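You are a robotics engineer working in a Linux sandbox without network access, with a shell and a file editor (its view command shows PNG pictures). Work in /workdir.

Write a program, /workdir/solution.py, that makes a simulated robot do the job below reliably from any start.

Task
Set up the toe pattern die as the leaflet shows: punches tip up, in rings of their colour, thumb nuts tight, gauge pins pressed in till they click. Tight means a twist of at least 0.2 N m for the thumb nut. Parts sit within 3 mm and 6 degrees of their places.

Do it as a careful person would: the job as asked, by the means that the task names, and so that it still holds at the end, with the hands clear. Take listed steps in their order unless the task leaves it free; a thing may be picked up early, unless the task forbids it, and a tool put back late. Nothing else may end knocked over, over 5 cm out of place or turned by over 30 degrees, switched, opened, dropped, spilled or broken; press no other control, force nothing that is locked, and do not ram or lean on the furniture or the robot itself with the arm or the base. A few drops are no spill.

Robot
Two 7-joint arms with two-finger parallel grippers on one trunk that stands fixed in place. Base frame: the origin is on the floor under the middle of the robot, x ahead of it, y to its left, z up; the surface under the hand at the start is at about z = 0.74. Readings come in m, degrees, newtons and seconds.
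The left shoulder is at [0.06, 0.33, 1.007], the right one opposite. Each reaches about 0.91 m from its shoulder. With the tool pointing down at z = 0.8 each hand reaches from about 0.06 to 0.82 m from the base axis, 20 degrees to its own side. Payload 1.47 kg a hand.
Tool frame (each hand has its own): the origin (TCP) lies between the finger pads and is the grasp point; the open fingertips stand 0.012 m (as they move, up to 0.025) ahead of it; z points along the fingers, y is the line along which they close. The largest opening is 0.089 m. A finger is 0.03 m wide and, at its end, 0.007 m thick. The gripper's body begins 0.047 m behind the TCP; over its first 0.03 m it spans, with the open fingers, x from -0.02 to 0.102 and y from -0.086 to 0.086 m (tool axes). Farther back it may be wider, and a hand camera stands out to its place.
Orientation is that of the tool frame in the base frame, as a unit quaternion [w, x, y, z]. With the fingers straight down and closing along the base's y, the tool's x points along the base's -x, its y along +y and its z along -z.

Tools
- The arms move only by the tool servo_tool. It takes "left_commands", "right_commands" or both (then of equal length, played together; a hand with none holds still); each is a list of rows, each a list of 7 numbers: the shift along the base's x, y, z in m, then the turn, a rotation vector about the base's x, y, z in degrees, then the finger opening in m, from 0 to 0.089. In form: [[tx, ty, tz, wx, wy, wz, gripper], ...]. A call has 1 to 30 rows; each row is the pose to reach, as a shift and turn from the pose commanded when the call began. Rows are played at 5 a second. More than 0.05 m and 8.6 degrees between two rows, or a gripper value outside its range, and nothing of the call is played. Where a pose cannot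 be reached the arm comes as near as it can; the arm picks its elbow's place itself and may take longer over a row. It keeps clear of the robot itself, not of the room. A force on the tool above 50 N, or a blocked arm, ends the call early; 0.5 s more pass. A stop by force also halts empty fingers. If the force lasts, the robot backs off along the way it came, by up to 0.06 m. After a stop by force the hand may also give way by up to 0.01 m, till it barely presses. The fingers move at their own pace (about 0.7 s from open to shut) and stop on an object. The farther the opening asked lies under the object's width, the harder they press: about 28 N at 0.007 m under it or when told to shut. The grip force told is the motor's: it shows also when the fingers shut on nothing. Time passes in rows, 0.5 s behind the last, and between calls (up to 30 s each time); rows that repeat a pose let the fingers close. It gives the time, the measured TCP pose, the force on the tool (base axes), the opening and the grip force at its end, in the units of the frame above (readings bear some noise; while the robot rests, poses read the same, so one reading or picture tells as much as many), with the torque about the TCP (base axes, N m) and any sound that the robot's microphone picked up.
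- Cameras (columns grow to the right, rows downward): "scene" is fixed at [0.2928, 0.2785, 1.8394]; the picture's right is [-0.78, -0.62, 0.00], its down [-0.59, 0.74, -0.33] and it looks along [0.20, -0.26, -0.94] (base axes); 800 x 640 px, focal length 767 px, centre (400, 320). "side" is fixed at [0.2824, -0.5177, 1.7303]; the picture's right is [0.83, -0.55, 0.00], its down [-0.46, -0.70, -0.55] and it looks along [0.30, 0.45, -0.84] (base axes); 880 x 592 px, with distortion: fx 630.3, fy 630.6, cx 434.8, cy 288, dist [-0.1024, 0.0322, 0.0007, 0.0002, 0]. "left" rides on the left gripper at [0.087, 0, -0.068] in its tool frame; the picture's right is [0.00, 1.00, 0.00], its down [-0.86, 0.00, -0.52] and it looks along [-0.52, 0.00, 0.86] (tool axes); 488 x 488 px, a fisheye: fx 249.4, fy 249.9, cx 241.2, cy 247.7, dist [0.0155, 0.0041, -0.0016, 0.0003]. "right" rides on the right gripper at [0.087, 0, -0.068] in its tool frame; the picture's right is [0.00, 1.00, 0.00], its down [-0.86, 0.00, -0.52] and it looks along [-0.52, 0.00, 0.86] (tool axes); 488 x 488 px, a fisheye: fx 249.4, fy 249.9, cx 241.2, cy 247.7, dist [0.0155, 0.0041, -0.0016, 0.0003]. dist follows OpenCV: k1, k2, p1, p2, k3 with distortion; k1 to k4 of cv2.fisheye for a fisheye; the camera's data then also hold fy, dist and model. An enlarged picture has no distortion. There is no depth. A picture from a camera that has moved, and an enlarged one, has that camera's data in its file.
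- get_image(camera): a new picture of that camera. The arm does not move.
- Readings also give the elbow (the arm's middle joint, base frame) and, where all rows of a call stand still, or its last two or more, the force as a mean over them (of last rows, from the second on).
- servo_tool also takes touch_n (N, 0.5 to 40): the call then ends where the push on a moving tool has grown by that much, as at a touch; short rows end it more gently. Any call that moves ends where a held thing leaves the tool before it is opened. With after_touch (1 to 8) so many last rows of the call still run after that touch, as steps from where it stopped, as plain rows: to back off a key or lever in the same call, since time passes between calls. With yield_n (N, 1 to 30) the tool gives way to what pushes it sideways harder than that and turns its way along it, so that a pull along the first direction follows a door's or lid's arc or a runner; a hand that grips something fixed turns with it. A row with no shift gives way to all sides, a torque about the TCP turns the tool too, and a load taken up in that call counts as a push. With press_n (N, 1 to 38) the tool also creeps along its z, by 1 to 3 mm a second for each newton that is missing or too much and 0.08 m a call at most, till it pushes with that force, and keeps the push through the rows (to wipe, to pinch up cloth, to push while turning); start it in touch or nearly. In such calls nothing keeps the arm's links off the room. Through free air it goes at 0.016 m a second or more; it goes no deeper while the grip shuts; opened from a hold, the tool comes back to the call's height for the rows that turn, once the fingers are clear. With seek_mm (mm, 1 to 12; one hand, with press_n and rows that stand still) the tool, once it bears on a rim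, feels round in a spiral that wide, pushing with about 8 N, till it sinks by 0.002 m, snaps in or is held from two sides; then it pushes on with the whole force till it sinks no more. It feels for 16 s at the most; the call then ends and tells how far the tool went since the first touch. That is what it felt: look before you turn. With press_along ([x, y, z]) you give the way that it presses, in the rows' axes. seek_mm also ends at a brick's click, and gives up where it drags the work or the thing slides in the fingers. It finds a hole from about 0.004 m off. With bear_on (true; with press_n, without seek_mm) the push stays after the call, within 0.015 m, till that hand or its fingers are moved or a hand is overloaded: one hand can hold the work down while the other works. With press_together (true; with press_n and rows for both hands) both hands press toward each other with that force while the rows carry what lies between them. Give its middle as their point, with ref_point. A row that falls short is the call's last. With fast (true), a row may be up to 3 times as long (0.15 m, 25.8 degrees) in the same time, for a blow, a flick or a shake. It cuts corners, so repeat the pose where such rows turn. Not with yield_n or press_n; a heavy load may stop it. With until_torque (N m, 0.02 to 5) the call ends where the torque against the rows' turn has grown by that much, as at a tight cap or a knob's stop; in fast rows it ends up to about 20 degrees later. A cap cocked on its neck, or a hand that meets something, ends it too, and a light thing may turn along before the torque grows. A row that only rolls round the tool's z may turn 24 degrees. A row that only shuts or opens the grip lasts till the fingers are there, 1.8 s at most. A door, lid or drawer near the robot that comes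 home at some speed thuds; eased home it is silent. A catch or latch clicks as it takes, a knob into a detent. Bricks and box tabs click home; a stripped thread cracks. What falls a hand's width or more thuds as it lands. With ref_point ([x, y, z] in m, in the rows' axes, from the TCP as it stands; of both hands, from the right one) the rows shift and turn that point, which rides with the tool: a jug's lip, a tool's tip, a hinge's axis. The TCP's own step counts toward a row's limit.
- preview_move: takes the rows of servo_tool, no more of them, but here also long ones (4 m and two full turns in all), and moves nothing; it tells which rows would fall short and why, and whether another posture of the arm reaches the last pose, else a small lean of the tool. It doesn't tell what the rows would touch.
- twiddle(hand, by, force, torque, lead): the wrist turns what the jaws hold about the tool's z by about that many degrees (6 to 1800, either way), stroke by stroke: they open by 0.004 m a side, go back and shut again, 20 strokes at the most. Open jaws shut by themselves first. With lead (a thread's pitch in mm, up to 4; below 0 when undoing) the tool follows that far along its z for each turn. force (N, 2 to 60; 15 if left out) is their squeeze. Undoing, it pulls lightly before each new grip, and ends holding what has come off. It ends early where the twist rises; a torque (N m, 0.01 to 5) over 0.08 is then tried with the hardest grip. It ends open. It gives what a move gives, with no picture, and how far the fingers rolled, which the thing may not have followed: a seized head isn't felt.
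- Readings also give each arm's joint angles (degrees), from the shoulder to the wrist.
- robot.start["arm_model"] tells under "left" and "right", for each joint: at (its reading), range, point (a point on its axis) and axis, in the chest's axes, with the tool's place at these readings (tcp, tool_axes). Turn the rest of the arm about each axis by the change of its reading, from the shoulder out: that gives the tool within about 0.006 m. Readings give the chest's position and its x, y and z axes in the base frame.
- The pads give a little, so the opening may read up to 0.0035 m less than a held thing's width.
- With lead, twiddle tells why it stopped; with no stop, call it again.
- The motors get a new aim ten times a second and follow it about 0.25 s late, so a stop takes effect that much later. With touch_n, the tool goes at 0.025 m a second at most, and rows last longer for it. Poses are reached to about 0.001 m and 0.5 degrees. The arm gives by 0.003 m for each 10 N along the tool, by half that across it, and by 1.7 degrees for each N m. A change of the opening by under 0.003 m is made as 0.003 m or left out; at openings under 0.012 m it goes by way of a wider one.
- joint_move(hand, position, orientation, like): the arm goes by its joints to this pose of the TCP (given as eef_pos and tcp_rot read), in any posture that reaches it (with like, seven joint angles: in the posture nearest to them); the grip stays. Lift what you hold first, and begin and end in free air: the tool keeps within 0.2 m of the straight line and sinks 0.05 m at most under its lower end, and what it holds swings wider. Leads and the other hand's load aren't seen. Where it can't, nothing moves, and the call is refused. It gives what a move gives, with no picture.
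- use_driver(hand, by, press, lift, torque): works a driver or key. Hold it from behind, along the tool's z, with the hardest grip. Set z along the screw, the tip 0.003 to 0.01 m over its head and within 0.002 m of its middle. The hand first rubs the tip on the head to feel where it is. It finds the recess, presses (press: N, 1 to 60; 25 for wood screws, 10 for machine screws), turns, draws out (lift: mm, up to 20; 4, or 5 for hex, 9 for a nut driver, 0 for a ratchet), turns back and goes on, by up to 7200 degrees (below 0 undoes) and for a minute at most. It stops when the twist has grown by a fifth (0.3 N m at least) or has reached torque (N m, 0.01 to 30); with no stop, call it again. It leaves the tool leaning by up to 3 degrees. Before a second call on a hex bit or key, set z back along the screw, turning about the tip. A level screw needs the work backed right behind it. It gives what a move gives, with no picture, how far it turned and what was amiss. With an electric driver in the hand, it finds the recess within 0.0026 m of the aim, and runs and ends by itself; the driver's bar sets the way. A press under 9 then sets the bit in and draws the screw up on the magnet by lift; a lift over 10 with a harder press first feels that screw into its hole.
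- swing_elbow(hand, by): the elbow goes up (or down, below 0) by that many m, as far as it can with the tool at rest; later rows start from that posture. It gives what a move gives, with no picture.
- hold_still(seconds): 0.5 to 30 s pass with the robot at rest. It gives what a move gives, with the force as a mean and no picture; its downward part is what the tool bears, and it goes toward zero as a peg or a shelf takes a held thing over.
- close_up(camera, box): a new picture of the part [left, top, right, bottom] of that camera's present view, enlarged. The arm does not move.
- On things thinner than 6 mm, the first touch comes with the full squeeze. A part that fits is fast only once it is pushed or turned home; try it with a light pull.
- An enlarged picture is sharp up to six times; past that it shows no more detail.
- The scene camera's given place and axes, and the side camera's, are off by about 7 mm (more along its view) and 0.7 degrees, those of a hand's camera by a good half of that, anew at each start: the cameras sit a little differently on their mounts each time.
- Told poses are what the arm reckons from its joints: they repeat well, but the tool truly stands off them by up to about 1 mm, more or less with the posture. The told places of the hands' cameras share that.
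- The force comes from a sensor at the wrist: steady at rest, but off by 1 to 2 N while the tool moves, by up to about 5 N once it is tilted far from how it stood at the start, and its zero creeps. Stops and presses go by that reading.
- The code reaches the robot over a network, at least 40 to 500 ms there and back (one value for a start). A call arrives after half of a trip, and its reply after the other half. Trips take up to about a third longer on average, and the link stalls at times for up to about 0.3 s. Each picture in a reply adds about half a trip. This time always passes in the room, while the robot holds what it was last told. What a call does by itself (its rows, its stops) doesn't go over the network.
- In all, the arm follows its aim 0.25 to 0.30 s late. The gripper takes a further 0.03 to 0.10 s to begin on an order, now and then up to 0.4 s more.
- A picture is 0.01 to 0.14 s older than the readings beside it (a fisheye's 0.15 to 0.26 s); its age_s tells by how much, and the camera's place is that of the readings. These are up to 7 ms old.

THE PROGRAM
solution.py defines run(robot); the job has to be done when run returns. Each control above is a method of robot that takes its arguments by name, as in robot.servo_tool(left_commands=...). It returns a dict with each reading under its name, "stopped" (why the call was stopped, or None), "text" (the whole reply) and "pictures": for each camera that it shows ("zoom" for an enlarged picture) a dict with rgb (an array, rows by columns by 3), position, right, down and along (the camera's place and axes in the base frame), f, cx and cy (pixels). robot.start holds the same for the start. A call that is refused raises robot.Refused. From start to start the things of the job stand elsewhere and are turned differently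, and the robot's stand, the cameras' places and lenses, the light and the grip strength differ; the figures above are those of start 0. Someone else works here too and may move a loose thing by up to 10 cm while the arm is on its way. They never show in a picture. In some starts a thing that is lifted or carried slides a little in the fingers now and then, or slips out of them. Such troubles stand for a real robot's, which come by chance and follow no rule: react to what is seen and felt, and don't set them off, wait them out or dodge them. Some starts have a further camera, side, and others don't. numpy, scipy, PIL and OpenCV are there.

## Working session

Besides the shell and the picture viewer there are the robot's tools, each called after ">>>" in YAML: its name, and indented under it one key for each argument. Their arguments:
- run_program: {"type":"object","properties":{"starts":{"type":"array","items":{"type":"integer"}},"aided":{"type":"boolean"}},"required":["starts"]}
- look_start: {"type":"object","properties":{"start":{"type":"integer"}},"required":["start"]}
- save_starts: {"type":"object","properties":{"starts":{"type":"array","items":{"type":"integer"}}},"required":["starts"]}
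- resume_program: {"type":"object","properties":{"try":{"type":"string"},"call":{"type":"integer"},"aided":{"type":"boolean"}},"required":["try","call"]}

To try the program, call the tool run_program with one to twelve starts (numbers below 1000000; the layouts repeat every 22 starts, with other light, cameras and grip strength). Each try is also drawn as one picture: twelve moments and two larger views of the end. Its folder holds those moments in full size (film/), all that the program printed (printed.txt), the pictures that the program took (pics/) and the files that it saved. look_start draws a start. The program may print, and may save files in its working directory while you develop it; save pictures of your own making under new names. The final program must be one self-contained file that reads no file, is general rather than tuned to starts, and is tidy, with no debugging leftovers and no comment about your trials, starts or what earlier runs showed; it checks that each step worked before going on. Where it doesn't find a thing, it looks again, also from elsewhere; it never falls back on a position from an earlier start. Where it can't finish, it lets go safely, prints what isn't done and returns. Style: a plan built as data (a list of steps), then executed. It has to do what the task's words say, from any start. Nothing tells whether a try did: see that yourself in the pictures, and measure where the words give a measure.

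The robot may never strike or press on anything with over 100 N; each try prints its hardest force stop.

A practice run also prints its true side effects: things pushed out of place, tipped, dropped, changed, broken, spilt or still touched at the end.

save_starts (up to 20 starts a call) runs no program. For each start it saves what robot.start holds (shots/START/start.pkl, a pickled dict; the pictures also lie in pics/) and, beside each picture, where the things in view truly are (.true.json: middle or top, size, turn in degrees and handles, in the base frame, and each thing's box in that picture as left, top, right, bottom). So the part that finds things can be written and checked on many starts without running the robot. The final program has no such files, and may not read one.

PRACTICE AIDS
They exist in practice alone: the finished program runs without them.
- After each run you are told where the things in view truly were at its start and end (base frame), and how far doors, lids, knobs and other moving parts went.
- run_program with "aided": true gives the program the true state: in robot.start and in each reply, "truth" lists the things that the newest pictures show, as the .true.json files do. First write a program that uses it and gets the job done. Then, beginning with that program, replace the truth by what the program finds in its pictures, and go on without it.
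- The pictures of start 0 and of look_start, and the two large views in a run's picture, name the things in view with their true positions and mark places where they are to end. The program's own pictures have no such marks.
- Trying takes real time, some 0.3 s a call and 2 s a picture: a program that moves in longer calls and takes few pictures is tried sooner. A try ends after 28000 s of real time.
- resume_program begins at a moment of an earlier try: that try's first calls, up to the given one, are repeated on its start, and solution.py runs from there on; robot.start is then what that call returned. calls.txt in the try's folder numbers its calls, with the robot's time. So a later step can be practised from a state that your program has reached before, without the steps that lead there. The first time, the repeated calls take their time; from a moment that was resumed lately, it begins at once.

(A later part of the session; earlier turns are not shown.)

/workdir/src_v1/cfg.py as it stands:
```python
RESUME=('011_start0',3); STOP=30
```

>>> run_program:
  starts: [25,33,39,23,43,27,30,32,35,28]

```text
start 25: the program ran to its end; ended at 956 s after 426 calls; force stops 0; side effects: none; picture: runs/020_start25/film.png
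truly, at the start (base frame, m): backing plate middle [0.754, 0.373, 0.762], turned -79.0 degrees; punch holder middle [0.842, 0.391, 0.769], turned -79.0 degrees; stripper plate middle [0.665, 0.356, 0.763], turned -79.0 degrees; large punch middle [0.565, -0.202, 0.765], turned -84.0 degrees; medium punch middle [0.518, -0.126, 0.765], turned -84.0 degrees; medium punch middle [0.569, -0.242, 0.765], turned -84.0 degrees; medium punch middle [0.601, -0.158, 0.765], turned -84.0 degrees; medium punch middle [0.533, -0.285, 0.765], turned -84.0 degrees; small punch middle [0.521, -0.166, 0.765], turned -84.0 degrees; small punch middle [0.525, -0.206, 0.765], turned -84.0 degrees; small punch middle [0.529, -0.246, 0.765], turned -84.0 degrees; small punch middle [0.557, -0.122, 0.765], turned -84.0 degrees; small punch middle [0.561, -0.162, 0.765], turned -84.0 degrees; small punch middle [0.573, -0.282, 0.765], turned -84.0 degrees; urethane spring middle [0.702, -0.385, 0.748], turned -83.0 degrees; urethane spring middle [0.627, -0.371, 0.748], turned -36.0 degrees
truly, at the end (base frame, m): backing plate middle [0.667, 0.04, 0.762], turned -90.0 degrees; punch holder middle [0.667, 0.039, 0.773], turned -90.0 degrees; stripper plate middle [0.667, 0.04, 0.801], turned -90.0 degrees; large punch middle [0.666, 0.04, 0.784], turned -78.0 degrees; medium punch middle [0.686, 0.04, 0.784], turned -57.0 degrees; medium punch middle [0.667, 0.078, 0.784], turned -69.0 degrees; medium punch middle [0.667, 0.002, 0.784], turned -76.0 degrees; medium punch middle [0.717, 0.067, 0.764], turned -90.0 degrees; small punch middle [0.667, -0.017, 0.784], turned -12.0 degrees; small punch middle [0.681, 0.02, 0.784], turned -30.0 degrees; small punch middle [0.681, 0.06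, 0.784], turned -58.0 degrees; small punch middle [0.557, -0.122, 0.765], turned -76.0 degrees; small punch middle [0.653, 0.019, 0.784], turned -89.0 degrees; small punch middle [0.653, 0.06, 0.784], turned -54.0 degrees; urethane spring middle [0.667, -0.042, 0.79], turned -10.0 degrees; urethane spring middle [0.667, 0.122, 0.79], turned -7.0 degrees
#139 the medium punch slipped out of the fingers [557.0, -202.0, 895.0]
#144 skipped 4
#188 the small punch slipped out of the fingers [558.0, -123.0, 816.0]
#195 skipped 7
#340 the thumb nut slipped out of the fingers [672.0, -192.0, 881.0]
#345 skipped 16
#426 DONE t=956

start 33: the program ran to its end; ended at 1242 s after 739 calls; force stops 0; side effects: none; picture: runs/020_start33/film.png
truly, at the start (base frame, m): backing plate middle [0.648, 0.322, 0.762], turned -102.0 degrees; punch holder middle [0.736, 0.303, 0.769], turned -102.0 degrees; stripper plate middle [0.56, 0.341, 0.763], turned -102.0 degrees; large punch middle [0.687, -0.299, 0.765], turned -100.0 degrees; medium punch middle [0.662, -0.213, 0.765], turned -100.0 degrees; medium punch middle [0.68, -0.339, 0.765], turned -100.0 degrees; medium punch middle [0.733, -0.267, 0.765], turned -100.0 degrees; medium punch middle [0.633, -0.371, 0.765], turned -100.0 degrees; small punch middle [0.655, -0.253, 0.765], turned -100.0 degrees; small punch middle [0.648, -0.292, 0.765], turned -100.0 degrees; small punch middle [0.64, -0.331, 0.765], turned -100.0 degrees; small punch middle [0.701, -0.22, 0.765], turned -100.0 degrees; small punch middle [0.694, -0.26, 0.765], turned -100.0 degrees; small punch middle [0.672, -0.378, 0.765], turned -100.0 degrees; urethane spring middle [0.599, 0.062, 0.748], turned 146.0 degrees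; urethane spring middle [0.502, -0.207, 0.748], turned 93.0 degrees
truly, at the end (base frame, m): backing plate middle [0.717, 0.04, 0.762], turned 90.0 degrees; punch holder middle [0.717, 0.041, 0.773], turned 90.0 degrees; stripper plate middle [0.56, 0.341, 0.763], turned -102.0 degrees; large punch middle [0.717, 0.04, 0.784], turned -75.0 degrees; medium punch middle [0.717, 0.078, 0.784], turned -79.0 degrees; medium punch middle [0.698, 0.04, 0.784], turned -89.0 degrees; medium punch middle [0.717, 0.002, 0.784], turned -101.0 degrees; medium punch middle [0.736, 0.041, 0.784], turned -56.0 degrees; small punch middle [0.731, 0.06, 0.784], turned -73.0 degrees; small punch middle [0.717, 0.097, 0.784], turned -87.0 degrees; small punch middle [0.717, -0.017, 0.784], turned -120.0 degrees; small punch middle [0.731, 0.021, 0.784], turned -56.0 degrees; small punch middle [0.728, 0.032, 0.786], turned -89.0 degrees; small punch middle [0.713, 0.01, 0.786], turned -83.0 degrees; urethane spring middle [0.599, 0.062, 0.748], turned 146.0 degrees; urethane spring middle [0.502, -0.207, 0.748], turned 93.0 degrees
#249 Setback: the small punch is not where it was put
#294 Setback: the small punch is not where it was put
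#375 Setback: no small punch is in sight
#456 Setback: no small punch is in sight
#510 Setback: no small punch is in sight
#573 Setback: no small punch is in sight
#668 Setback: no small punch is in sight
#735 Setback: no small punch is in sight
#739 ENDED at step 11 t=1242

start 39: the program ran to its end; ended at 663 s after 361 calls; force stops 0; side effects: die punch small is still touched; picture: runs/020_start39/film.png
truly, at the start (base frame, m): backing plate middle [0.639, 0.312, 0.762], turned -86.0 degrees; punch holder middle [0.729, 0.318, 0.769], turned -86.0 degrees; stripper plate middle [0.55, 0.306, 0.763], turned -86.0 degrees; large punch middle [0.708, -0.317, 0.765], turned -80.0 degrees; medium punch middle [0.655, -0.245, 0.765], turned -80.0 degrees; medium punch middle [0.715, -0.356, 0.765], turned -80.0 degrees; medium punch middle [0.741, -0.271, 0.765], turned -80.0 degrees; medium punch middle [0.682, -0.402, 0.765], turned -80.0 degrees; small punch middle [0.662, -0.284, 0.765], turned -80.0 degrees; small punch middle [0.669, -0.323, 0.765], turned -80.0 degrees; small punch middle [0.675, -0.363, 0.765], turned -80.0 degrees; small punch middle [0.695, -0.238, 0.765], turned -80.0 degrees; small punch middle [0.701, -0.277, 0.765], turned -80.0 degrees; small punch middle [0.721, -0.396, 0.765], turned -80.0 degrees; urethane spring middle [0.815, 0.018, 0.748], turned -14.0 degrees; urethane spring middle [0.826, -0.315, 0.748], turned 56.0 degrees
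truly, at the end (base frame, m): backing plate middle [0.717, -0.01, 0.762], turned -90.0 degrees; punch holder middle [0.716, -0.011, 0.773], turned -90.0 degrees; stripper plate middle [0.55, 0.306, 0.763], turned -86.0 degrees; large punch middle [0.717, -0.011, 0.784], turned -45.0 degrees; medium punch middle [0.736, -0.011, 0.784], turned -77.0 degrees; medium punch middle [0.717, 0.027, 0.784], turned -34.0 degrees; medium punch middle [0.717, -0.049, 0.784], turned -59.0 degrees; medium punch middle [0.697, -0.011, 0.784], turned -62.0 degrees; small punch middle [0.705, 0.027, 0.791], turned 20.0 degrees; small punch middle [0.705, 0.034, 0.786], turned -81.0 degrees; small punch middle [0.735, 0.052, 0.786], turned -99.0 degrees; small punch middle [0.706, -0.004, 0.873], turned -62.0 degrees; small punch middle [0.701, -0.28, 0.765], turned -80.0 degrees; small punch middle [0.722, -0.399, 0.765], turned -80.0 degrees; urethane spring middle [0.815, 0.018, 0.748], turned -14.0 degrees; urethane spring middle [0.826, -0.315, 0.748], turned 56.0 degrees
#182 Setback: the small punch is not where it was put
#228 Setback: the small punch is not where it was put
#275 Setback: the small punch is not where it was put
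#319 Setback: the hand has no room to set the small punch down
#323 Setback: the right arm fell short of its aim
#329 Setback: the right arm fell short of its aim
#335 Setback: the right arm fell short of its aim
#340 Setback: the right arm fell short of its aim
#345 Setback: the right arm fell short of its aim
#350 Setback: the right arm fell short of its aim
#355 Setback: the right arm fell short of its aim
#360 Setback: the right arm fell short of its aim
#361 ENDED at step 7 t=663

start 23: the program ran to its end; ended at 1281 s after 521 calls; force stops 0; side effects: none; picture: runs/020_start23/film.png
truly, at the start (base frame, m): backing plate middle [0.688, 0.283, 0.762], turned -100.0 degrees; punch holder middle [0.776, 0.267, 0.769], turned -100.0 degrees; stripper plate middle [0.599, 0.299, 0.763], turned -100.0 degrees; large punch middle [0.622, -0.311, 0.765], turned -90.0 degrees; medium punch middle [0.581, -0.231, 0.765], turned -90.0 degrees; medium punch middle [0.622, -0.351, 0.765], turned -90.0 degrees; medium punch middle [0.661, -0.27, 0.765], turned -90.0 degrees; medium punch middle [0.582, -0.391, 0.765], turned -90.0 degrees; small punch middle [0.581, -0.271, 0.765], turned -90.0 degrees; small punch middle [0.582, -0.311, 0.765], turned -90.0 degrees; small punch middle [0.582, -0.351, 0.765], turned -90.0 degrees; small punch middle [0.621, -0.231, 0.765], turned -90.0 degrees; small punch middle [0.621, -0.271, 0.765], turned -90.0 degrees; small punch middle [0.622, -0.391, 0.765], turned -90.0 degrees; urethane spring middle [0.427, -0.242, 0.748], turned -50.0 degrees; urethane spring middle [0.709, -0.44, 0.748], turned -103.0 degrees
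truly, at the end (base frame, m): backing plate middle [0.667, -0.06, 0.762], turned 90.0 degrees; punch holder middle [0.666, -0.06, 0.773], turned 90.0 degrees; stripper plate middle [0.667, -0.06, 0.801], turned 90.0 degrees; large punch middle [0.667, -0.06, 0.784], turned -56.0 degrees; medium punch middle [0.686, -0.06, 0.784], turned -79.0 degrees; medium punch middle [0.667, -0.022, 0.784], turned -56.0 degrees; medium punch middle [0.666, -0.097, 0.784], turned -79.0 degrees; medium punch middle [0.647, -0.06, 0.784], turned -57.0 degrees; small punch middle [0.681, -0.04, 0.784], turned -56.0 degrees; small punch middle [0.667, -0.117, 0.784], turned 1.0 degrees; small punch middle [0.667, -0.003, 0.784], turned 11.0 degrees; small punch middle [0.653, -0.04, 0.784], turned -37.0 degrees; small punch middle [0.681, -0.08, 0.784], turned -11.0 degrees; small punch middle [0.652, -0.08, 0.784], turned -49.0 degrees; urethane spring middle [0.667, 0.021, 0.79], turned -6.0 degrees; urethane spring middle [0.667, -0.142, 0.79], turned -28.0 degrees
#367 Setback: the left arm fell short of its aim
#465 Setback: the gauge pin is not where it was put
#475 Setback: no gauge pin is in sight
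#486 Setback: no gauge pin is in sight
#499 Setback: no gauge pin is in sight
#508 Setback: no gauge pin is in sight
#518 Setback: no gauge pin is in sight
#521 ENDED at step 19 t=1280

start 43: the program ran to its end; ended at 1264 s after 479 calls; force stops 0; side effects: none; picture: runs/020_start43/film.png
truly, at the start (base frame, m): backing plate middle [0.723, 0.317, 0.762], turned -88.0 degrees; punch holder middle [0.813, 0.32, 0.769], turned -88.0 degrees; stripper plate middle [0.633, 0.314, 0.763], turned -88.0 degrees; large punch middle [0.491, -0.313, 0.765], turned -97.0 degrees; medium punch middle [0.462, -0.229, 0.765], turned -97.0 degrees; medium punch middle [0.487, -0.353, 0.765], turned -97.0 degrees; medium punch middle [0.536, -0.279, 0.765], turned -97.0 degrees; medium punch middle [0.442, -0.388, 0.765], turned -97.0 degrees; small punch middle [0.457, -0.269, 0.765], turned -97.0 degrees; small punch middle [0.452, -0.309, 0.765], turned -97.0 degrees; small punch middle [0.447, -0.348, 0.765], turned -97.0 degrees; small punch middle [0.501, -0.234, 0.765], turned -97.0 degrees; small punch middle [0.496, -0.274, 0.765], turned -97.0 degrees; small punch middle [0.482, -0.393, 0.765], turned -97.0 degrees; urethane spring middle [0.882, -0.335, 0.748], turned 46.0 degrees; urethane spring middle [0.622, -0.375, 0.748], turned -170.0 degrees
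truly, at the end (base frame, m): backing plate middle [0.617, -0.01, 0.762], turned -90.0 degrees; punch holder middle [0.616, -0.01, 0.773], turned -90.0 degrees; stripper plate middle [0.617, -0.01, 0.801], turned -90.0 degrees; large punch middle [0.617, -0.01, 0.784], turned -75.0 degrees; medium punch middle [0.597, -0.011, 0.784], turned -81.0 degrees; medium punch middle [0.617, 0.028, 0.784], turned -56.0 degrees; medium punch middle [0.616, -0.048, 0.784], turned -77.0 degrees; medium punch middle [0.636, -0.01, 0.784], turned -51.0 degrees; small punch middle [0.617, -0.067, 0.784], turned -14.0 degrees; small punch middle [0.617, 0.047, 0.784], turned -11.0 degrees; small punch middle [0.631, 0.01, 0.784], turned -48.0 degrees; small punch middle [0.602, -0.03, 0.784], turned -74.0 degrees; small punch middle [0.603, 0.01, 0.784], turned -27.0 degrees; small punch middle [0.63, -0.031, 0.784], turned -13.0 degrees; urethane spring middle [0.617, -0.092, 0.79], turned 134.0 degrees; urethane spring middle [0.617, 0.072, 0.79], turned -107.0 degrees
#346 Setback: the thumb nut is not where it was
#479 DONE t=1263

start 27: the program ran to its end; ended at 964 s after 468 calls; force stops 1, the hardest at 50 N; side effects: none; picture: runs/020_start27/film.png
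truly, at the start (base frame, m): backing plate middle [0.578, 0.304, 0.762], turned -69.0 degrees; punch holder middle [0.661, 0.337, 0.769], turned -69.0 degrees; stripper plate middle [0.494, 0.271, 0.763], turned -69.0 degrees; large punch middle [0.622, -0.3, 0.765], turned -90.0 degrees; medium punch middle [0.582, -0.22, 0.765], turned -90.0 degrees; medium punch middle [0.622, -0.34, 0.765], turned -90.0 degrees; medium punch middle [0.662, -0.26, 0.765], turned -90.0 degrees; medium punch middle [0.582, -0.38, 0.765], turned -90.0 degrees; small punch middle [0.582, -0.26, 0.765], turned -90.0 degrees; small punch middle [0.582, -0.3, 0.765], turned -90.0 degrees; small punch middle [0.582, -0.34, 0.765], turned -90.0 degrees; small punch middle [0.622, -0.22, 0.765], turned -90.0 degrees; small punch middle [0.622, -0.26, 0.765], turned -90.0 degrees; small punch middle [0.622, -0.38, 0.765], turned -90.0 degrees; urethane spring middle [0.743, -0.176, 0.748], turned 121.0 degrees; urethane spring middle [0.851, -0.249, 0.748], turned -76.0 degrees
truly, at the end (base frame, m): backing plate middle [0.667, -0.01, 0.762], turned -90.0 degrees; punch holder middle [0.667, -0.01, 0.773], turned -90.0 degrees; stripper plate middle [0.494, 0.271, 0.763], turned -69.0 degrees; large punch middle [0.667, -0.011, 0.784], turned -57.0 degrees; medium punch middle [0.583, -0.228, 0.765], turned -80.0 degrees; medium punch middle [0.667, 0.028, 0.784], turned -56.0 degrees; medium punch middle [0.667, -0.048, 0.784], turned -57.0 degrees; medium punch middle [0.648, -0.01, 0.784], turned -68.0 degrees; small punch middle [0.681, 0.01, 0.784], turned -76.0 degrees; small punch middle [0.667, -0.067, 0.784], turned -175.0 degrees; small punch middle [0.667, 0.047,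 0.784], turned 12.0 degrees; small punch middle [0.567, -0.299, 0.762], turned -102.0 degrees; small punch middle [0.591, -0.306, 0.778], turned -118.0 degrees; small punch middle [0.681, -0.03, 0.784], turned -56.0 degrees; urethane spring middle [0.743, -0.176, 0.748], turned 121.0 degrees; urethane spring middle [0.851, -0.249, 0.748], turned -76.0 degrees
#93 the medium punch slipped out of the fingers [587.0, -221.0, 815.0]
#100 skipped 3
#228 Setback: the small punch is not where it was put
#291 Setback: the right arm fell short of its aim
#309 Setback: the small punch is not where it was put
#345 Setback: the right arm fell short of its aim
#363 Setback: the small punch is not where it was put
#447 Setback: the right arm fell short of its aim
#462 Setback: the small punch stands too high
#468 ENDED at step 10 t=964

start 30: the program ran to its end; ended at 1147 s after 446 calls; force stops 0; side effects: none; picture: runs/020_start30/film.png
truly, at the start (base frame, m): backing plate middle [0.568, 0.242, 0.762], turned -65.0 degrees; punch holder middle [0.65, 0.28, 0.769], turned -65.0 degrees; stripper plate middle [0.486, 0.205, 0.763], turned -65.0 degrees; large punch middle [0.516, -0.384, 0.765], turned -106.0 degrees; medium punch middle [0.5, -0.296, 0.765], turned -106.0 degrees; medium punch middle [0.505, -0.423, 0.765], turned -106.0 degrees; medium punch middle [0.566, -0.357, 0.765], turned -106.0 degrees; medium punch middle [0.455, -0.45, 0.765], turned -106.0 degrees; small punch middle [0.489, -0.335, 0.765], turned -106.0 degrees; small punch middle [0.478, -0.373, 0.765], turned -106.0 degrees; small punch middle [0.466, -0.411, 0.765], turned -106.0 degrees; small punch middle [0.538, -0.307, 0.765], turned -106.0 degrees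; small punch middle [0.527, -0.346, 0.765], turned -106.0 degrees; small punch middle [0.494, -0.461, 0.765], turned -106.0 degrees; urethane spring middle [0.543, -0.155, 0.748], turned 118.0 degrees; urethane spring middle [0.776, -0.391, 0.748], turned 137.0 degrees
truly, at the end (base frame, m): backing plate middle [0.617, -0.061, 0.762], turned -90.0 degrees; punch holder middle [0.618, -0.06, 0.773], turned -90.0 degrees; stripper plate middle [0.618, -0.06, 0.801], turned -90.0 degrees; large punch middle [0.617, -0.059, 0.784], turned -79.0 degrees; medium punch middle [0.598, -0.06, 0.784], turned -84.0 degrees; medium punch middle [0.617, -0.022, 0.784], turned -57.0 degrees; medium punch middle [0.617, -0.097, 0.784], turned -71.0 degrees; medium punch middle [0.636, -0.06, 0.784], turned -50.0 degrees; small punch middle [0.617, -0.003, 0.784], turned -11.0 degrees; small punch middle [0.631, -0.04, 0.784], turned -74.0 degrees; small punch middle [0.617, -0.117, 0.784], turned 0.0 degrees; small punch middle [0.604, -0.079, 0.784], turned -69.0 degrees; small punch middle [0.603, -0.04, 0.784], turned -39.0 degrees; small punch middle [0.631, -0.08, 0.784], turned -14.0 degrees; urethane spring middle [0.618, -0.142, 0.79], turned 163.0 degrees; urethane spring middle [0.617, 0.022, 0.79], turned -164.0 degrees
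#446 DONE t=1146

start 32: the program ran to its end; ended at 793 s after 435 calls; force stops 5, the hardest at 50 N; side effects: none; picture: runs/020_start32/film.png
truly, at the start (base frame, m): backing plate middle [0.614, 0.298, 0.762], turned -72.0 degrees; punch holder middle [0.699, 0.325, 0.769], turned -72.0 degrees; stripper plate middle [0.528, 0.271, 0.763], turned -72.0 degrees; large punch middle [0.641, -0.273, 0.765], turned -76.0 degrees; medium punch middle [0.583, -0.205, 0.765], turned -76.0 degrees; medium punch middle [0.65, -0.312, 0.765], turned -76.0 degrees; medium punch middle [0.67, -0.225, 0.765], turned -76.0 degrees; medium punch middle [0.621, -0.36, 0.765], turned -76.0 degrees; small punch middle [0.592, -0.244, 0.765], turned -76.0 degrees; small punch middle [0.602, -0.283, 0.765], turned -76.0 degrees; small punch middle [0.611, -0.322, 0.765], turned -76.0 degrees; small punch middle [0.622, -0.195, 0.765], turned -76.0 degrees; small punch middle [0.631, -0.234, 0.765], turned -76.0 degrees; small punch middle [0.659, -0.351, 0.765], turned -76.0 degrees; urethane spring middle [0.764, 0.056, 0.748], turned 47.0 degrees; urethane spring middle [0.496, -0.189, 0.748], turned 55.0 degrees
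truly, at the end (base frame, m): backing plate middle [0.667, 0.04, 0.762], turned -90.0 degrees; punch holder middle [0.667, 0.039, 0.773], turned -90.0 degrees; stripper plate middle [0.528, 0.271, 0.763], turned -72.0 degrees; large punch middle [0.667, 0.04, 0.784], turned -45.0 degrees; medium punch middle [0.686, 0.039, 0.784], turned -55.0 degrees; medium punch middle [0.667, 0.078, 0.784], turned -47.0 degrees; medium punch middle [0.667, 0.002, 0.784], turned -57.0 degrees; medium punch middle [0.648, 0.04, 0.784], turned -59.0 degrees; small punch middle [0.667, 0.096, 0.784], turned 1.0 degrees; small punch middle [0.589, -0.197, 0.765], turned -45.0 degrees; small punch middle [0.667, -0.017, 0.784], turned 13.0 degrees; small punch middle [0.628, -0.189, 0.765], turned -90.0 degrees; small punch middle [0.636, -0.228, 0.765], turned -82.0 degrees; small punch middle [0.658, -0.345, 0.765], turned -67.0 degrees; urethane spring middle [0.764, 0.056, 0.748], turned 47.0 degrees; urethane spring middle [0.496, -0.189, 0.748], turned 55.0 degrees
#207 Setback: the small punch is not where it was put
#270 Setback: the right arm fell short of its aim
#288 Setback: the small punch is not where it was put
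#344 Setback: the right arm fell short of its aim
#414 Setback: the right arm fell short of its aim
#424 Setback: the right arm was stopped: stopped in row 1 (right hand): the force on the tool passed its limit at 50 N (the readings are from after the stop); the commanded pose is now the measured one
#425 Setback: the left arm was stopped: stopped in row 2 (right hand): the force on the tool passed its limit at 50 N (the readings are from after the stop); the commanded pose is now the measured one
#426 Setback: the left arm was stopped: stopped in row 3 (right hand): the force on the tool passed its limit at 50 N (the readings are from after the stop); the commanded pose is now the measured one
#427 Setback: the left arm was stopped: stopped in row 2 (right hand): the force on the tool passed its limit at 50 N (the readings are from after the stop); the commanded pose is now the measured one
#435 ENDED at step 8 t=793

start 35: the program ran to its end; ended at 573 s after 324 calls; force stops 0; side effects: none; picture: runs/020_start35/film.png
truly, at the start (base frame, m): backing plate middle [0.688, 0.431, 0.762], turned -94.0 degrees; punch holder middle [0.778, 0.424, 0.769], turned -94.0 degrees; stripper plate middle [0.598, 0.437, 0.763], turned -94.0 degrees; large punch middle [0.488, -0.184, 0.765], turned -91.0 degrees; medium punch middle [0.449, -0.104, 0.765], turned -91.0 degrees; medium punch middle [0.487, -0.224, 0.765], turned -91.0 degrees; medium punch middle [0.528, -0.145, 0.765], turned -91.0 degrees; medium punch middle [0.447, -0.264, 0.765], turned -91.0 degrees; small punch middle [0.448, -0.144, 0.765], turned -91.0 degrees; small punch middle [0.448, -0.184, 0.765], turned -91.0 degrees; small punch middle [0.447, -0.224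, 0.765], turned -91.0 degrees; small punch middle [0.489, -0.104, 0.765], turned -91.0 degrees; small punch middle [0.488, -0.144, 0.765], turned -91.0 degrees; small punch middle [0.487, -0.264, 0.765], turned -91.0 degrees; urethane spring middle [0.534, 0.079, 0.748], turned 7.0 degrees; urethane spring middle [0.751, -0.236, 0.748], turned -13.0 degrees
truly, at the end (base frame, m): backing plate middle [0.617, 0.089, 0.762], turned 90.0 degrees; punch holder middle [0.617, 0.089, 0.773], turned 90.0 degrees; stripper plate middle [0.598, 0.437, 0.763], turned -94.0 degrees; large punch middle [0.617, 0.09, 0.784], turned -77.0 degrees; medium punch middle [0.617, 0.128, 0.784], turned -60.0 degrees; medium punch middle [0.486, -0.221, 0.765], turned -87.0 degrees; medium punch middle [0.617, 0.052, 0.784], turned -75.0 degrees; medium punch middle [0.636, 0.09, 0.784], turned -75.0 degrees; small punch middle [0.547, 0.274, 0.744], turned 28.0 degrees; small punch middle [0.447, -0.18, 0.765], turned -91.0 degrees; small punch middle [0.402, -0.086, 0.744], turned -53.0 degrees; small punch middle [0.617, 0.147, 0.784], turned -135.0 degrees; small punch middle [0.488, -0.14, 0.765], turned -91.0 degrees; small punch middle [0.485, -0.261, 0.765], turned -91.0 degrees; urethane spring middle [0.534, 0.079, 0.748], turned 7.0 degrees; urethane spring middle [0.751, -0.236, 0.748], turned -13.0 degrees
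#114 the medium punch slipped out of the fingers [482.0, -222.0, 815.0]
#121 skipped 4
#183 Setback: the small punch is not where it was put
#206 Setback: the right arm fell short of its aim
#225 Setback: the small punch is not where it was put
#251 Setback: the right arm fell short of its aim
#287 Setback: the left arm fell short of its aim
#321 Setback: the left arm fell short of its aim
#322 Setback: there is no place to put the small punch down
#322 Setback: there is no place to put the small punch down
#322 Setback: there is no place to put the small punch down
#322 Setback: there is no place to put the small punch down
#322 Setback: there is no place to put the small punch down
#322 Setback: there is no place to put the small punch down
#324 the small punch slipped out of the fingers [537.0, 281.0, 987.0]
#324  withdraw
    self.park(arm)
    ~~~~~~~~~^^^^^
  File "solution.py", line 1133, in park
    self.cross(arm, tool, None if arm.load else 89)
    ~~~~~~~~~~^^^^^^^^^^^^^^^^^^^^^^^^^^^^^^^^^^^^^
  File "solution.py", line 1125, in cross
    arm.move(*path, opening=opening, stride=stride)
    ~~~~~~~~^^^^^^^^^^^^^^^^^^^^^^^^^^^^^^^^^^^^^^^
  File "solution.py", line 1483, in _move2
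    return _move(self, *a, **k)
  File "solution.py", line 687, in move
    self.play(aims[:count])
    ~~~~~~~~~^^^^^^^^^^^^^^
  File "solution.py", line 1538, in _play2
    print(e, np.round(self.pose[:3, 3]).tolist()); raise _Skip()
                                                   ^^^^^^^^^^^^^
<run_path>._Skip

start 28: the program ran to its end; ended at 111 s after 52 calls; force stops 0; side effects: none; picture: runs/020_start28/film.png
truly, at the start (base frame, m): backing plate middle [0.563, 0.224, 0.762], turned -68.0 degrees; punch holder middle [0.647, 0.257, 0.769], turned -68.0 degrees; stripper plate middle [0.48, 0.19, 0.763], turned -68.0 degrees; large punch middle [0.597, -0.378, 0.765], turned -99.0 degrees; medium punch middle [0.569, -0.293, 0.765], turned -99.0 degrees; medium punch middle [0.591, -0.418, 0.765], turned -99.0 degrees; medium punch middle [0.643, -0.345, 0.765], turned -99.0 degrees; medium punch middle [0.545, -0.451, 0.765], turned -99.0 degrees; small punch middle [0.563, -0.333, 0.765], turned -99.0 degrees; small punch middle [0.557, -0.372, 0.765], turned -99.0 degrees; small punch middle [0.551, -0.412, 0.765], turned -99.0 degrees; small punch middle [0.609, -0.299, 0.765], turned -99.0 degrees; small punch middle [0.603, -0.339, 0.765], turned -99.0 degrees; small punch middle [0.585, -0.457, 0.765], turned -99.0 degrees; urethane spring middle [0.407, -0.228, 0.748], turned 48.0 degrees; urethane spring middle [0.69, -0.625, 0.748], turned 167.0 degrees
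truly, at the end (base frame, m): backing plate middle [0.565, 0.224, 0.762], turned -69.0 degrees; punch holder middle [0.647, 0.257, 0.769], turned -68.0 degrees; stripper plate middle [0.48, 0.19, 0.763], turned -68.0 degrees; large punch middle [0.597, -0.378, 0.765], turned -99.0 degrees; medium punch middle [0.569, -0.293, 0.765], turned -99.0 degrees; medium punch middle [0.591, -0.418, 0.765], turned -99.0 degrees; medium punch middle [0.643, -0.345, 0.765], turned -99.0 degrees; medium punch middle [0.545, -0.451, 0.765], turned -99.0 degrees; small punch middle [0.563, -0.333, 0.765], turned -99.0 degrees; small punch middle [0.557, -0.372, 0.765], turned -99.0 degrees; small punch middle [0.551, -0.412, 0.765], turned -99.0 degrees; small punch middle [0.609, -0.299, 0.765], turned -99.0 degrees; small punch middle [0.603, -0.339, 0.765], turned -99.0 degrees; small punch middle [0.585, -0.457, 0.765], turned -99.0 degrees; urethane spring middle [0.407, -0.228, 0.748], turned 48.0 degrees; urethane spring middle [0.69, -0.625, 0.748], turned 167.0 degrees
#45 the backing plate slipped out of the fingers [564.0, 224.0, 807.0]
#52 skipped 0
#52 ENDED at step 0 t=110
```

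```bash
cd /workdir; ls; wc -l src/*.py; cat build.sh; cat src/cfg.py
```

```text
build.sh
lib_dev.py
mont.py
pics
runs
shots
solution.py
src
src_v1
start0
tmp
   57 src/base0.py
    1 src/cfg.py
   78 src/dev.py
   62 src/devrun.py
  246 src/p1_geometry.py
  281 src/p2_vision.py
  234 src/p3_arm.py
  181 src/p4_bench.py
  146 src/p5_planner.py
  327 src/p6_job.py
   13 src/p7_main.py
   11 src/probe1.py
 1637 total
#!/bin/bash
# usage: build.sh [extra dev files...]
cd /workdir; for f in src/p[1-9]_*.py "$@"; do cat $f; done > solution.py; python3 -m pyflakes solution.py 2>/dev/null; python3 -c "import ast;ast.parse(open('solution.py').read())"
RESUME=None; STOP=30; SKIP=True
```

```bash
cd /workdir; cat src/p1_geometry.py
```

```text
"""Sets up the toe pattern die as its leaflet shows.

Lengths are in millimetres and angles in degrees; poses are 4 x 4 matrices in the base frame.
Every thing has its origin in the middle of its underside, with z up.
"""
from collections import namedtuple
from functools import lru_cache
from itertools import product

import cv2
import numpy as np
from scipy.optimize import least_squares
from scipy.spatial.transform import Rotation


# ---------------------------------------------------------------- poses

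def rigid(rotation, position):
    pose = np.eye(4)
    pose[:3, :3], pose[:3, 3] = rotation, position
    return pose


def at(x=0.0, y=0.0, z=0.0, yaw=0.0):
    c, s = np.cos(np.radians(yaw)), np.sin(np.radians(yaw))
    return rigid([[c, -s, 0], [s, c, 0], [0, 0, 1]], (x, y, z))


def motion(step):
    """The pose made of a shift step[:3] and a rotation vector step[3:]."""
    return rigid(cv2.Rodrigues(np.radians(np.asarray(step[3:], float)))[0], step[:3])


def inverse(pose):
    return rigid(pose[:3, :3].T, -pose[:3, :3].T @ pose[:3, 3])


def apply(pose, points):
    return np.asarray(points, float) @ pose[:3, :3].T + pose[:3, 3]


def shifted(pose, shift):
    return rigid(pose[:3, :3], pose[:3, 3] + shift)


def raised(pose, height):
    return shifted(pose, (0, 0, height))


def yaw_of(pose):
    return np.degrees(np.arctan2(pose[..., 1, 0], pose[..., 0, 0]))


def tilt_of(pose):
    return np.degrees(np.arccos(np.clip(pose[..., 2, 2], -1, 1)))


def wrapped(angle):
    return (angle + 180) % 360 - 180


def apart(a, b):
    """The level distance between two poses."""
    return np.hypot(*(a[:2, 3] - b[:2, 3]))


def tool_pose(position, heading, lean=0.0, roll=0.0):
    """Heading is the bearing of the hand's camera; lean swings the fingers toward that side."""
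    return at(*position, heading) @ motion((0, 0, 0, 0, -lean, 0)) @ motion((0, 0, 0, 180 + roll, 0, 0))


def attitude_of(tool):
    """Heading, lean and roll of a tool pose."""
    return Rotation.from_matrix(tool[:3, :3] * (1, -1, -1)).as_euler("ZYX", degrees=True) * (1, -1, 1)


# ---------------------------------------------------------------- shapes

def circle(x, y, z, radius, count=24):
    """Points and tangents of a level circle."""
    angle = (np.arange(count) + 0.5) * 2 * np.pi / count
    out = np.column_stack([np.cos(angle), np.sin(angle), np.zeros(count)])
    return (x, y, z) + radius * out, np.cross((0, 0, 1), out)


def line(start, end, count):
    along = np.subtract(end, start, dtype=float)
    return np.linspace(start, end, count), np.tile(along / np.linalg.norm(along), (count, 1))


def joined(curves):
    return np.vstack([c[0] for c in curves]), np.vstack([c[1] for c in curves])


def box_distance(points, low, high):
    outside = np.maximum(low - points, points - high)
    return np.linalg.norm(np.maximum(outside, 0), axis=-1) + np.minimum(outside.max(-1), 0)


class Slab:
    """A flat box, long along its y, with circles (x, y, radius) on its top. Dim sides merge with its shadow."""

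    def __init__(self, width, length, height, circles=(), dim_sides=False):
        self.width, self.length, self.height, self.circles = width, length, height, circles
        self.dim_sides = dim_sides
        self.low = np.array([-width / 2, -length / 2, 0])
        self.high = np.array([width / 2, length / 2, height])

    def outline(self, eye):
        """Points and tangents of the edges that show from eye."""
        curves = [circle(x, y, self.height, radius, 16) for x, y, radius in self.circles]
        for axis, side in product((0, 1), (-1, 1)):
            ends = np.zeros((2, 3))
            ends[:, axis] = side * self.high[axis]
            ends[:, 1 - axis] = 8 - self.high[1 - axis], self.high[1 - axis] - 8
            ends[:, 2] = 0 if side * eye[axis] > self.high[axis] and not self.dim_sides else self.height
            curves.append(line(*ends, 20 + int(self.high[1 - axis] / 5)))
        return joined(curves)

    def distance(self, points):
        return box_distance(points, self.low, self.high)


class Turned:
    """A round thing with a profile of corners (z, radius) from its foot up, and circles (z, radius) on its ends."""

    def __init__(self, profile, circles):
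        self.height, self.radius = np.max(profile, axis=0)
        self.corners, self.circles = np.array([(0, 0), *profile, (self.height, 0)], float), circles
        self.sides = np.diff(self.corners, axis=0)
        self.width = 2 * self.radius
        self.low = np.array([-self.radius, -self.radius, 0])
        self.high = np.array([self.radius, self.radius, self.height])

    def outline(self, eye):
        """Points and tangents of the edges that show from eye."""
        away = max(np.hypot(eye[0], eye[1]), 1e-6)
        toward = np.array([eye[0], eye[1], 0]) / away
        across = np.cross((0, 0, 1), toward)
        curves = [circle(0, 0, z, radius, 32) for z, radius in self.circles
                  if (eye[2] > self.height if z else eye[2] < 0)]
        for (z, radius), below, above in zip(self.corners[1:], self.sides, self.sides[1:]):
            points, tangents = circle(0, 0, z, radius, 32)
            out = away * (points @ toward) / radius - radius
            facing = [rise * out > flare * (eye[2] - z) for rise, flare in (below, above)]
            curves.append((points[facing[0] != facing[1]], tangents[facing[0] != facing[1]]))
            rise, flare = above
            k = (radius + (eye[2] - z) * flare / rise) / away if rise > 1.5 else 1
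            for side in (-1, 1) if abs(k) < 1 else ():
                out = k * toward + side * np.sqrt(1 - k * k) * across
                curves.append(line(radius * out + (0, 0, z), (radius + flare) * out + (0, 0, z + rise), 3 + int(rise / 2)))
        points, tangents = joined(curves)
        way = eye - points
        way /= np.linalg.norm(way, axis=1, keepdims=True)
        shown = self.distance(points[:, None] + np.arange(1, 25)[:, None] * way[:, None]).min(1) > -0.4
        return points[shown], tangents[shown]

    def distance(self, points):
        away, z = np.hypot(points[..., 0], points[..., 1]), points[..., 2]
        offsets = np.stack([z, away], -1)[..., None, :] - self.corners[:-1]
        along = np.clip((offsets * self.sides).sum(-1) / (self.sides ** 2).sum(-1), 0, 1)
        distance = np.linalg.norm(offsets - along[..., None] * self.sides, axis=-1).min(-1)
        return np.where(away < np.interp(z, *self.corners.T), -distance, distance)


class Stand:
    """The leaflet on its tent-shaped stand; the origin is the middle of its front foot."""

    low, high = np.array([0, -210, 0]), np.array([290, 210, 262])

    def outline(self, _):
        corners = [(0, -210, 0), (0, 210, 0), (145, 210, 262), (145, -210, 262)]
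        return joined([line(corners[k - 1], corners[k], 50) for k in range(4)])

    def distance(self, points):
        x, y, z = points.T
        return np.maximum(0.875 * (abs(x - 145) - 145) + 0.484 * z, abs(y) - 210)


def punch_shape(tip):
    return Turned([(0, 3.3), (0.8, 4), (33, 4), (38, tip), (40, tip)], [(40, tip), (40, tip - 0.45)])


# ---------------------------------------------------------------- the parts and the plan

TABLE = 740.0
PITCH = 1.25
TIGHT = 0.35
STUDS = [(0, 82), (0, -82)]
GAUGE_HOLES = [(55, 45), (55, -45)]
RINGS = {"large punch": [(0, 0)],
         "medium punch": [(19, 0), (-19, 0), (0, 38), (0, -38)],
         "small punch": [(0, 57), (0, -57), (14, 20), (14, -20), (-14, 20), (-14, -20)]}
PATTERN = [place for places in RINGS.values() for place in places]
SLOTS = list(product((-40, 0, 40), (-80, -40, 0, 40, 80)))
SLOT_FLOOR = 5.0
STUD_LINE = at(-7.5, 0, 20)

SHAPES = {
    "die": Slab(135, 250, 20, [(x - 7.5, y, 4.1) for x, y in GAUGE_HOLES]),
    "stud": Turned([(0, 5), (43, 5), (43, 4), (56, 4), (57, 3)], [(57, 3)]),
    "lug": Slab(28, 26, 12),
    "rack": Slab(240, 170, 6.5),
    "rail": Slab(240, 14, 20),
    "block": Slab(120, 200, 18, dim_sides=True),
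    "leaflet": Stand(),
    "backing plate": Slab(56, 196, 4, [(x, y, 5.5) for x, y in STUDS]),
    "punch holder": Slab(56, 196, 18, [(x, y, 5.5) for x, y in STUDS]
                         + [(x, y, radius) for x, y in PATTERN for radius in (4.3, 7.35)]),
    "stripper plate": Slab(56, 196, 6, [(x, y, 5.5) for x, y in STUDS] + [(x, y, 4.8) for x, y in PATTERN]),
    "large punch": punch_shape(3.42),
    "medium punch": punch_shape(2.45),
    "small punch": punch_shape(1.5),
    "spring": Turned([(0, 10.5), (16, 10.5)], [(16, 10.5), (16, 5.6), (0, 10.5), (0, 5.6)]),
    "thumb nut": Turned([(0, 9), (7.8, 9), (7.8, 14.3), (15.8, 14.3), (18, 13.7)],
                        [(18, 13.7), (18, 4.3), (0, 9), (0, 4.3)]),
    "gauge pin": Turned([(0, 3.7), (0.4, 4), (39.5, 4), (39.5, 7), (61, 7), (63, 5.5)], [(63, 5.5)]),
}
PLATES = {"stripper plate": "red", "backing plate": "dark", "punch holder": "light"}
STANDING_IN_BLOCK = (*RINGS, "gauge pin")
LYING_LOOSE = ("spring", "thumb nut")

# bite: how far below its top the fingertips take a part; guide: the thing that its place is measured from;
# the heights of its foot over the die: seat at the end, rest when let down, drop at most when let go,
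# mouth where it starts to go in; push: the force with which it is pushed in before it is let go.
Handling = namedtuple("Handling", "bite guide seat rest drop mouth push", defaults=[0])
HANDLING = {
    "backing plate": Handling(8, "die", 0, 0, 9, 57),
    "punch holder": Handling(15, "die", 4, 4, 10, 57),
    **{kind: Handling(17, "punch holder", 4, 4, 15, 22) for kind in RINGS},
    "spring": Handling(12, "die", 22, 22, 38, 57),
    "stripper plate": Handling(11, "die", 38, 38, 40, 57),
    "thumb nut": Handling(11, "die", 44, 52, 52, 57),
    "gauge pin": Handling(18, "die", -12.5, -12.5, -2.5, 0, push=19),
}

Step = namedtuple("Step", "kind place finish", defaults=[None])
PLAN = [
    Step("backing plate", (0, 0)),
    Step("punch holder", (0, 0)),
    *[Step(kind, place) for kind, places in RINGS.items() for place in places],
    *[Step("spring", place) for place in STUDS],
    Step("stripper plate", (0, 0)),
    *[Step("thumb nut", place, "screw_tight") for place in STUDS],
    *[Step("gauge pin", place, "press_home") for place in GAUGE_HOLES],
]
```

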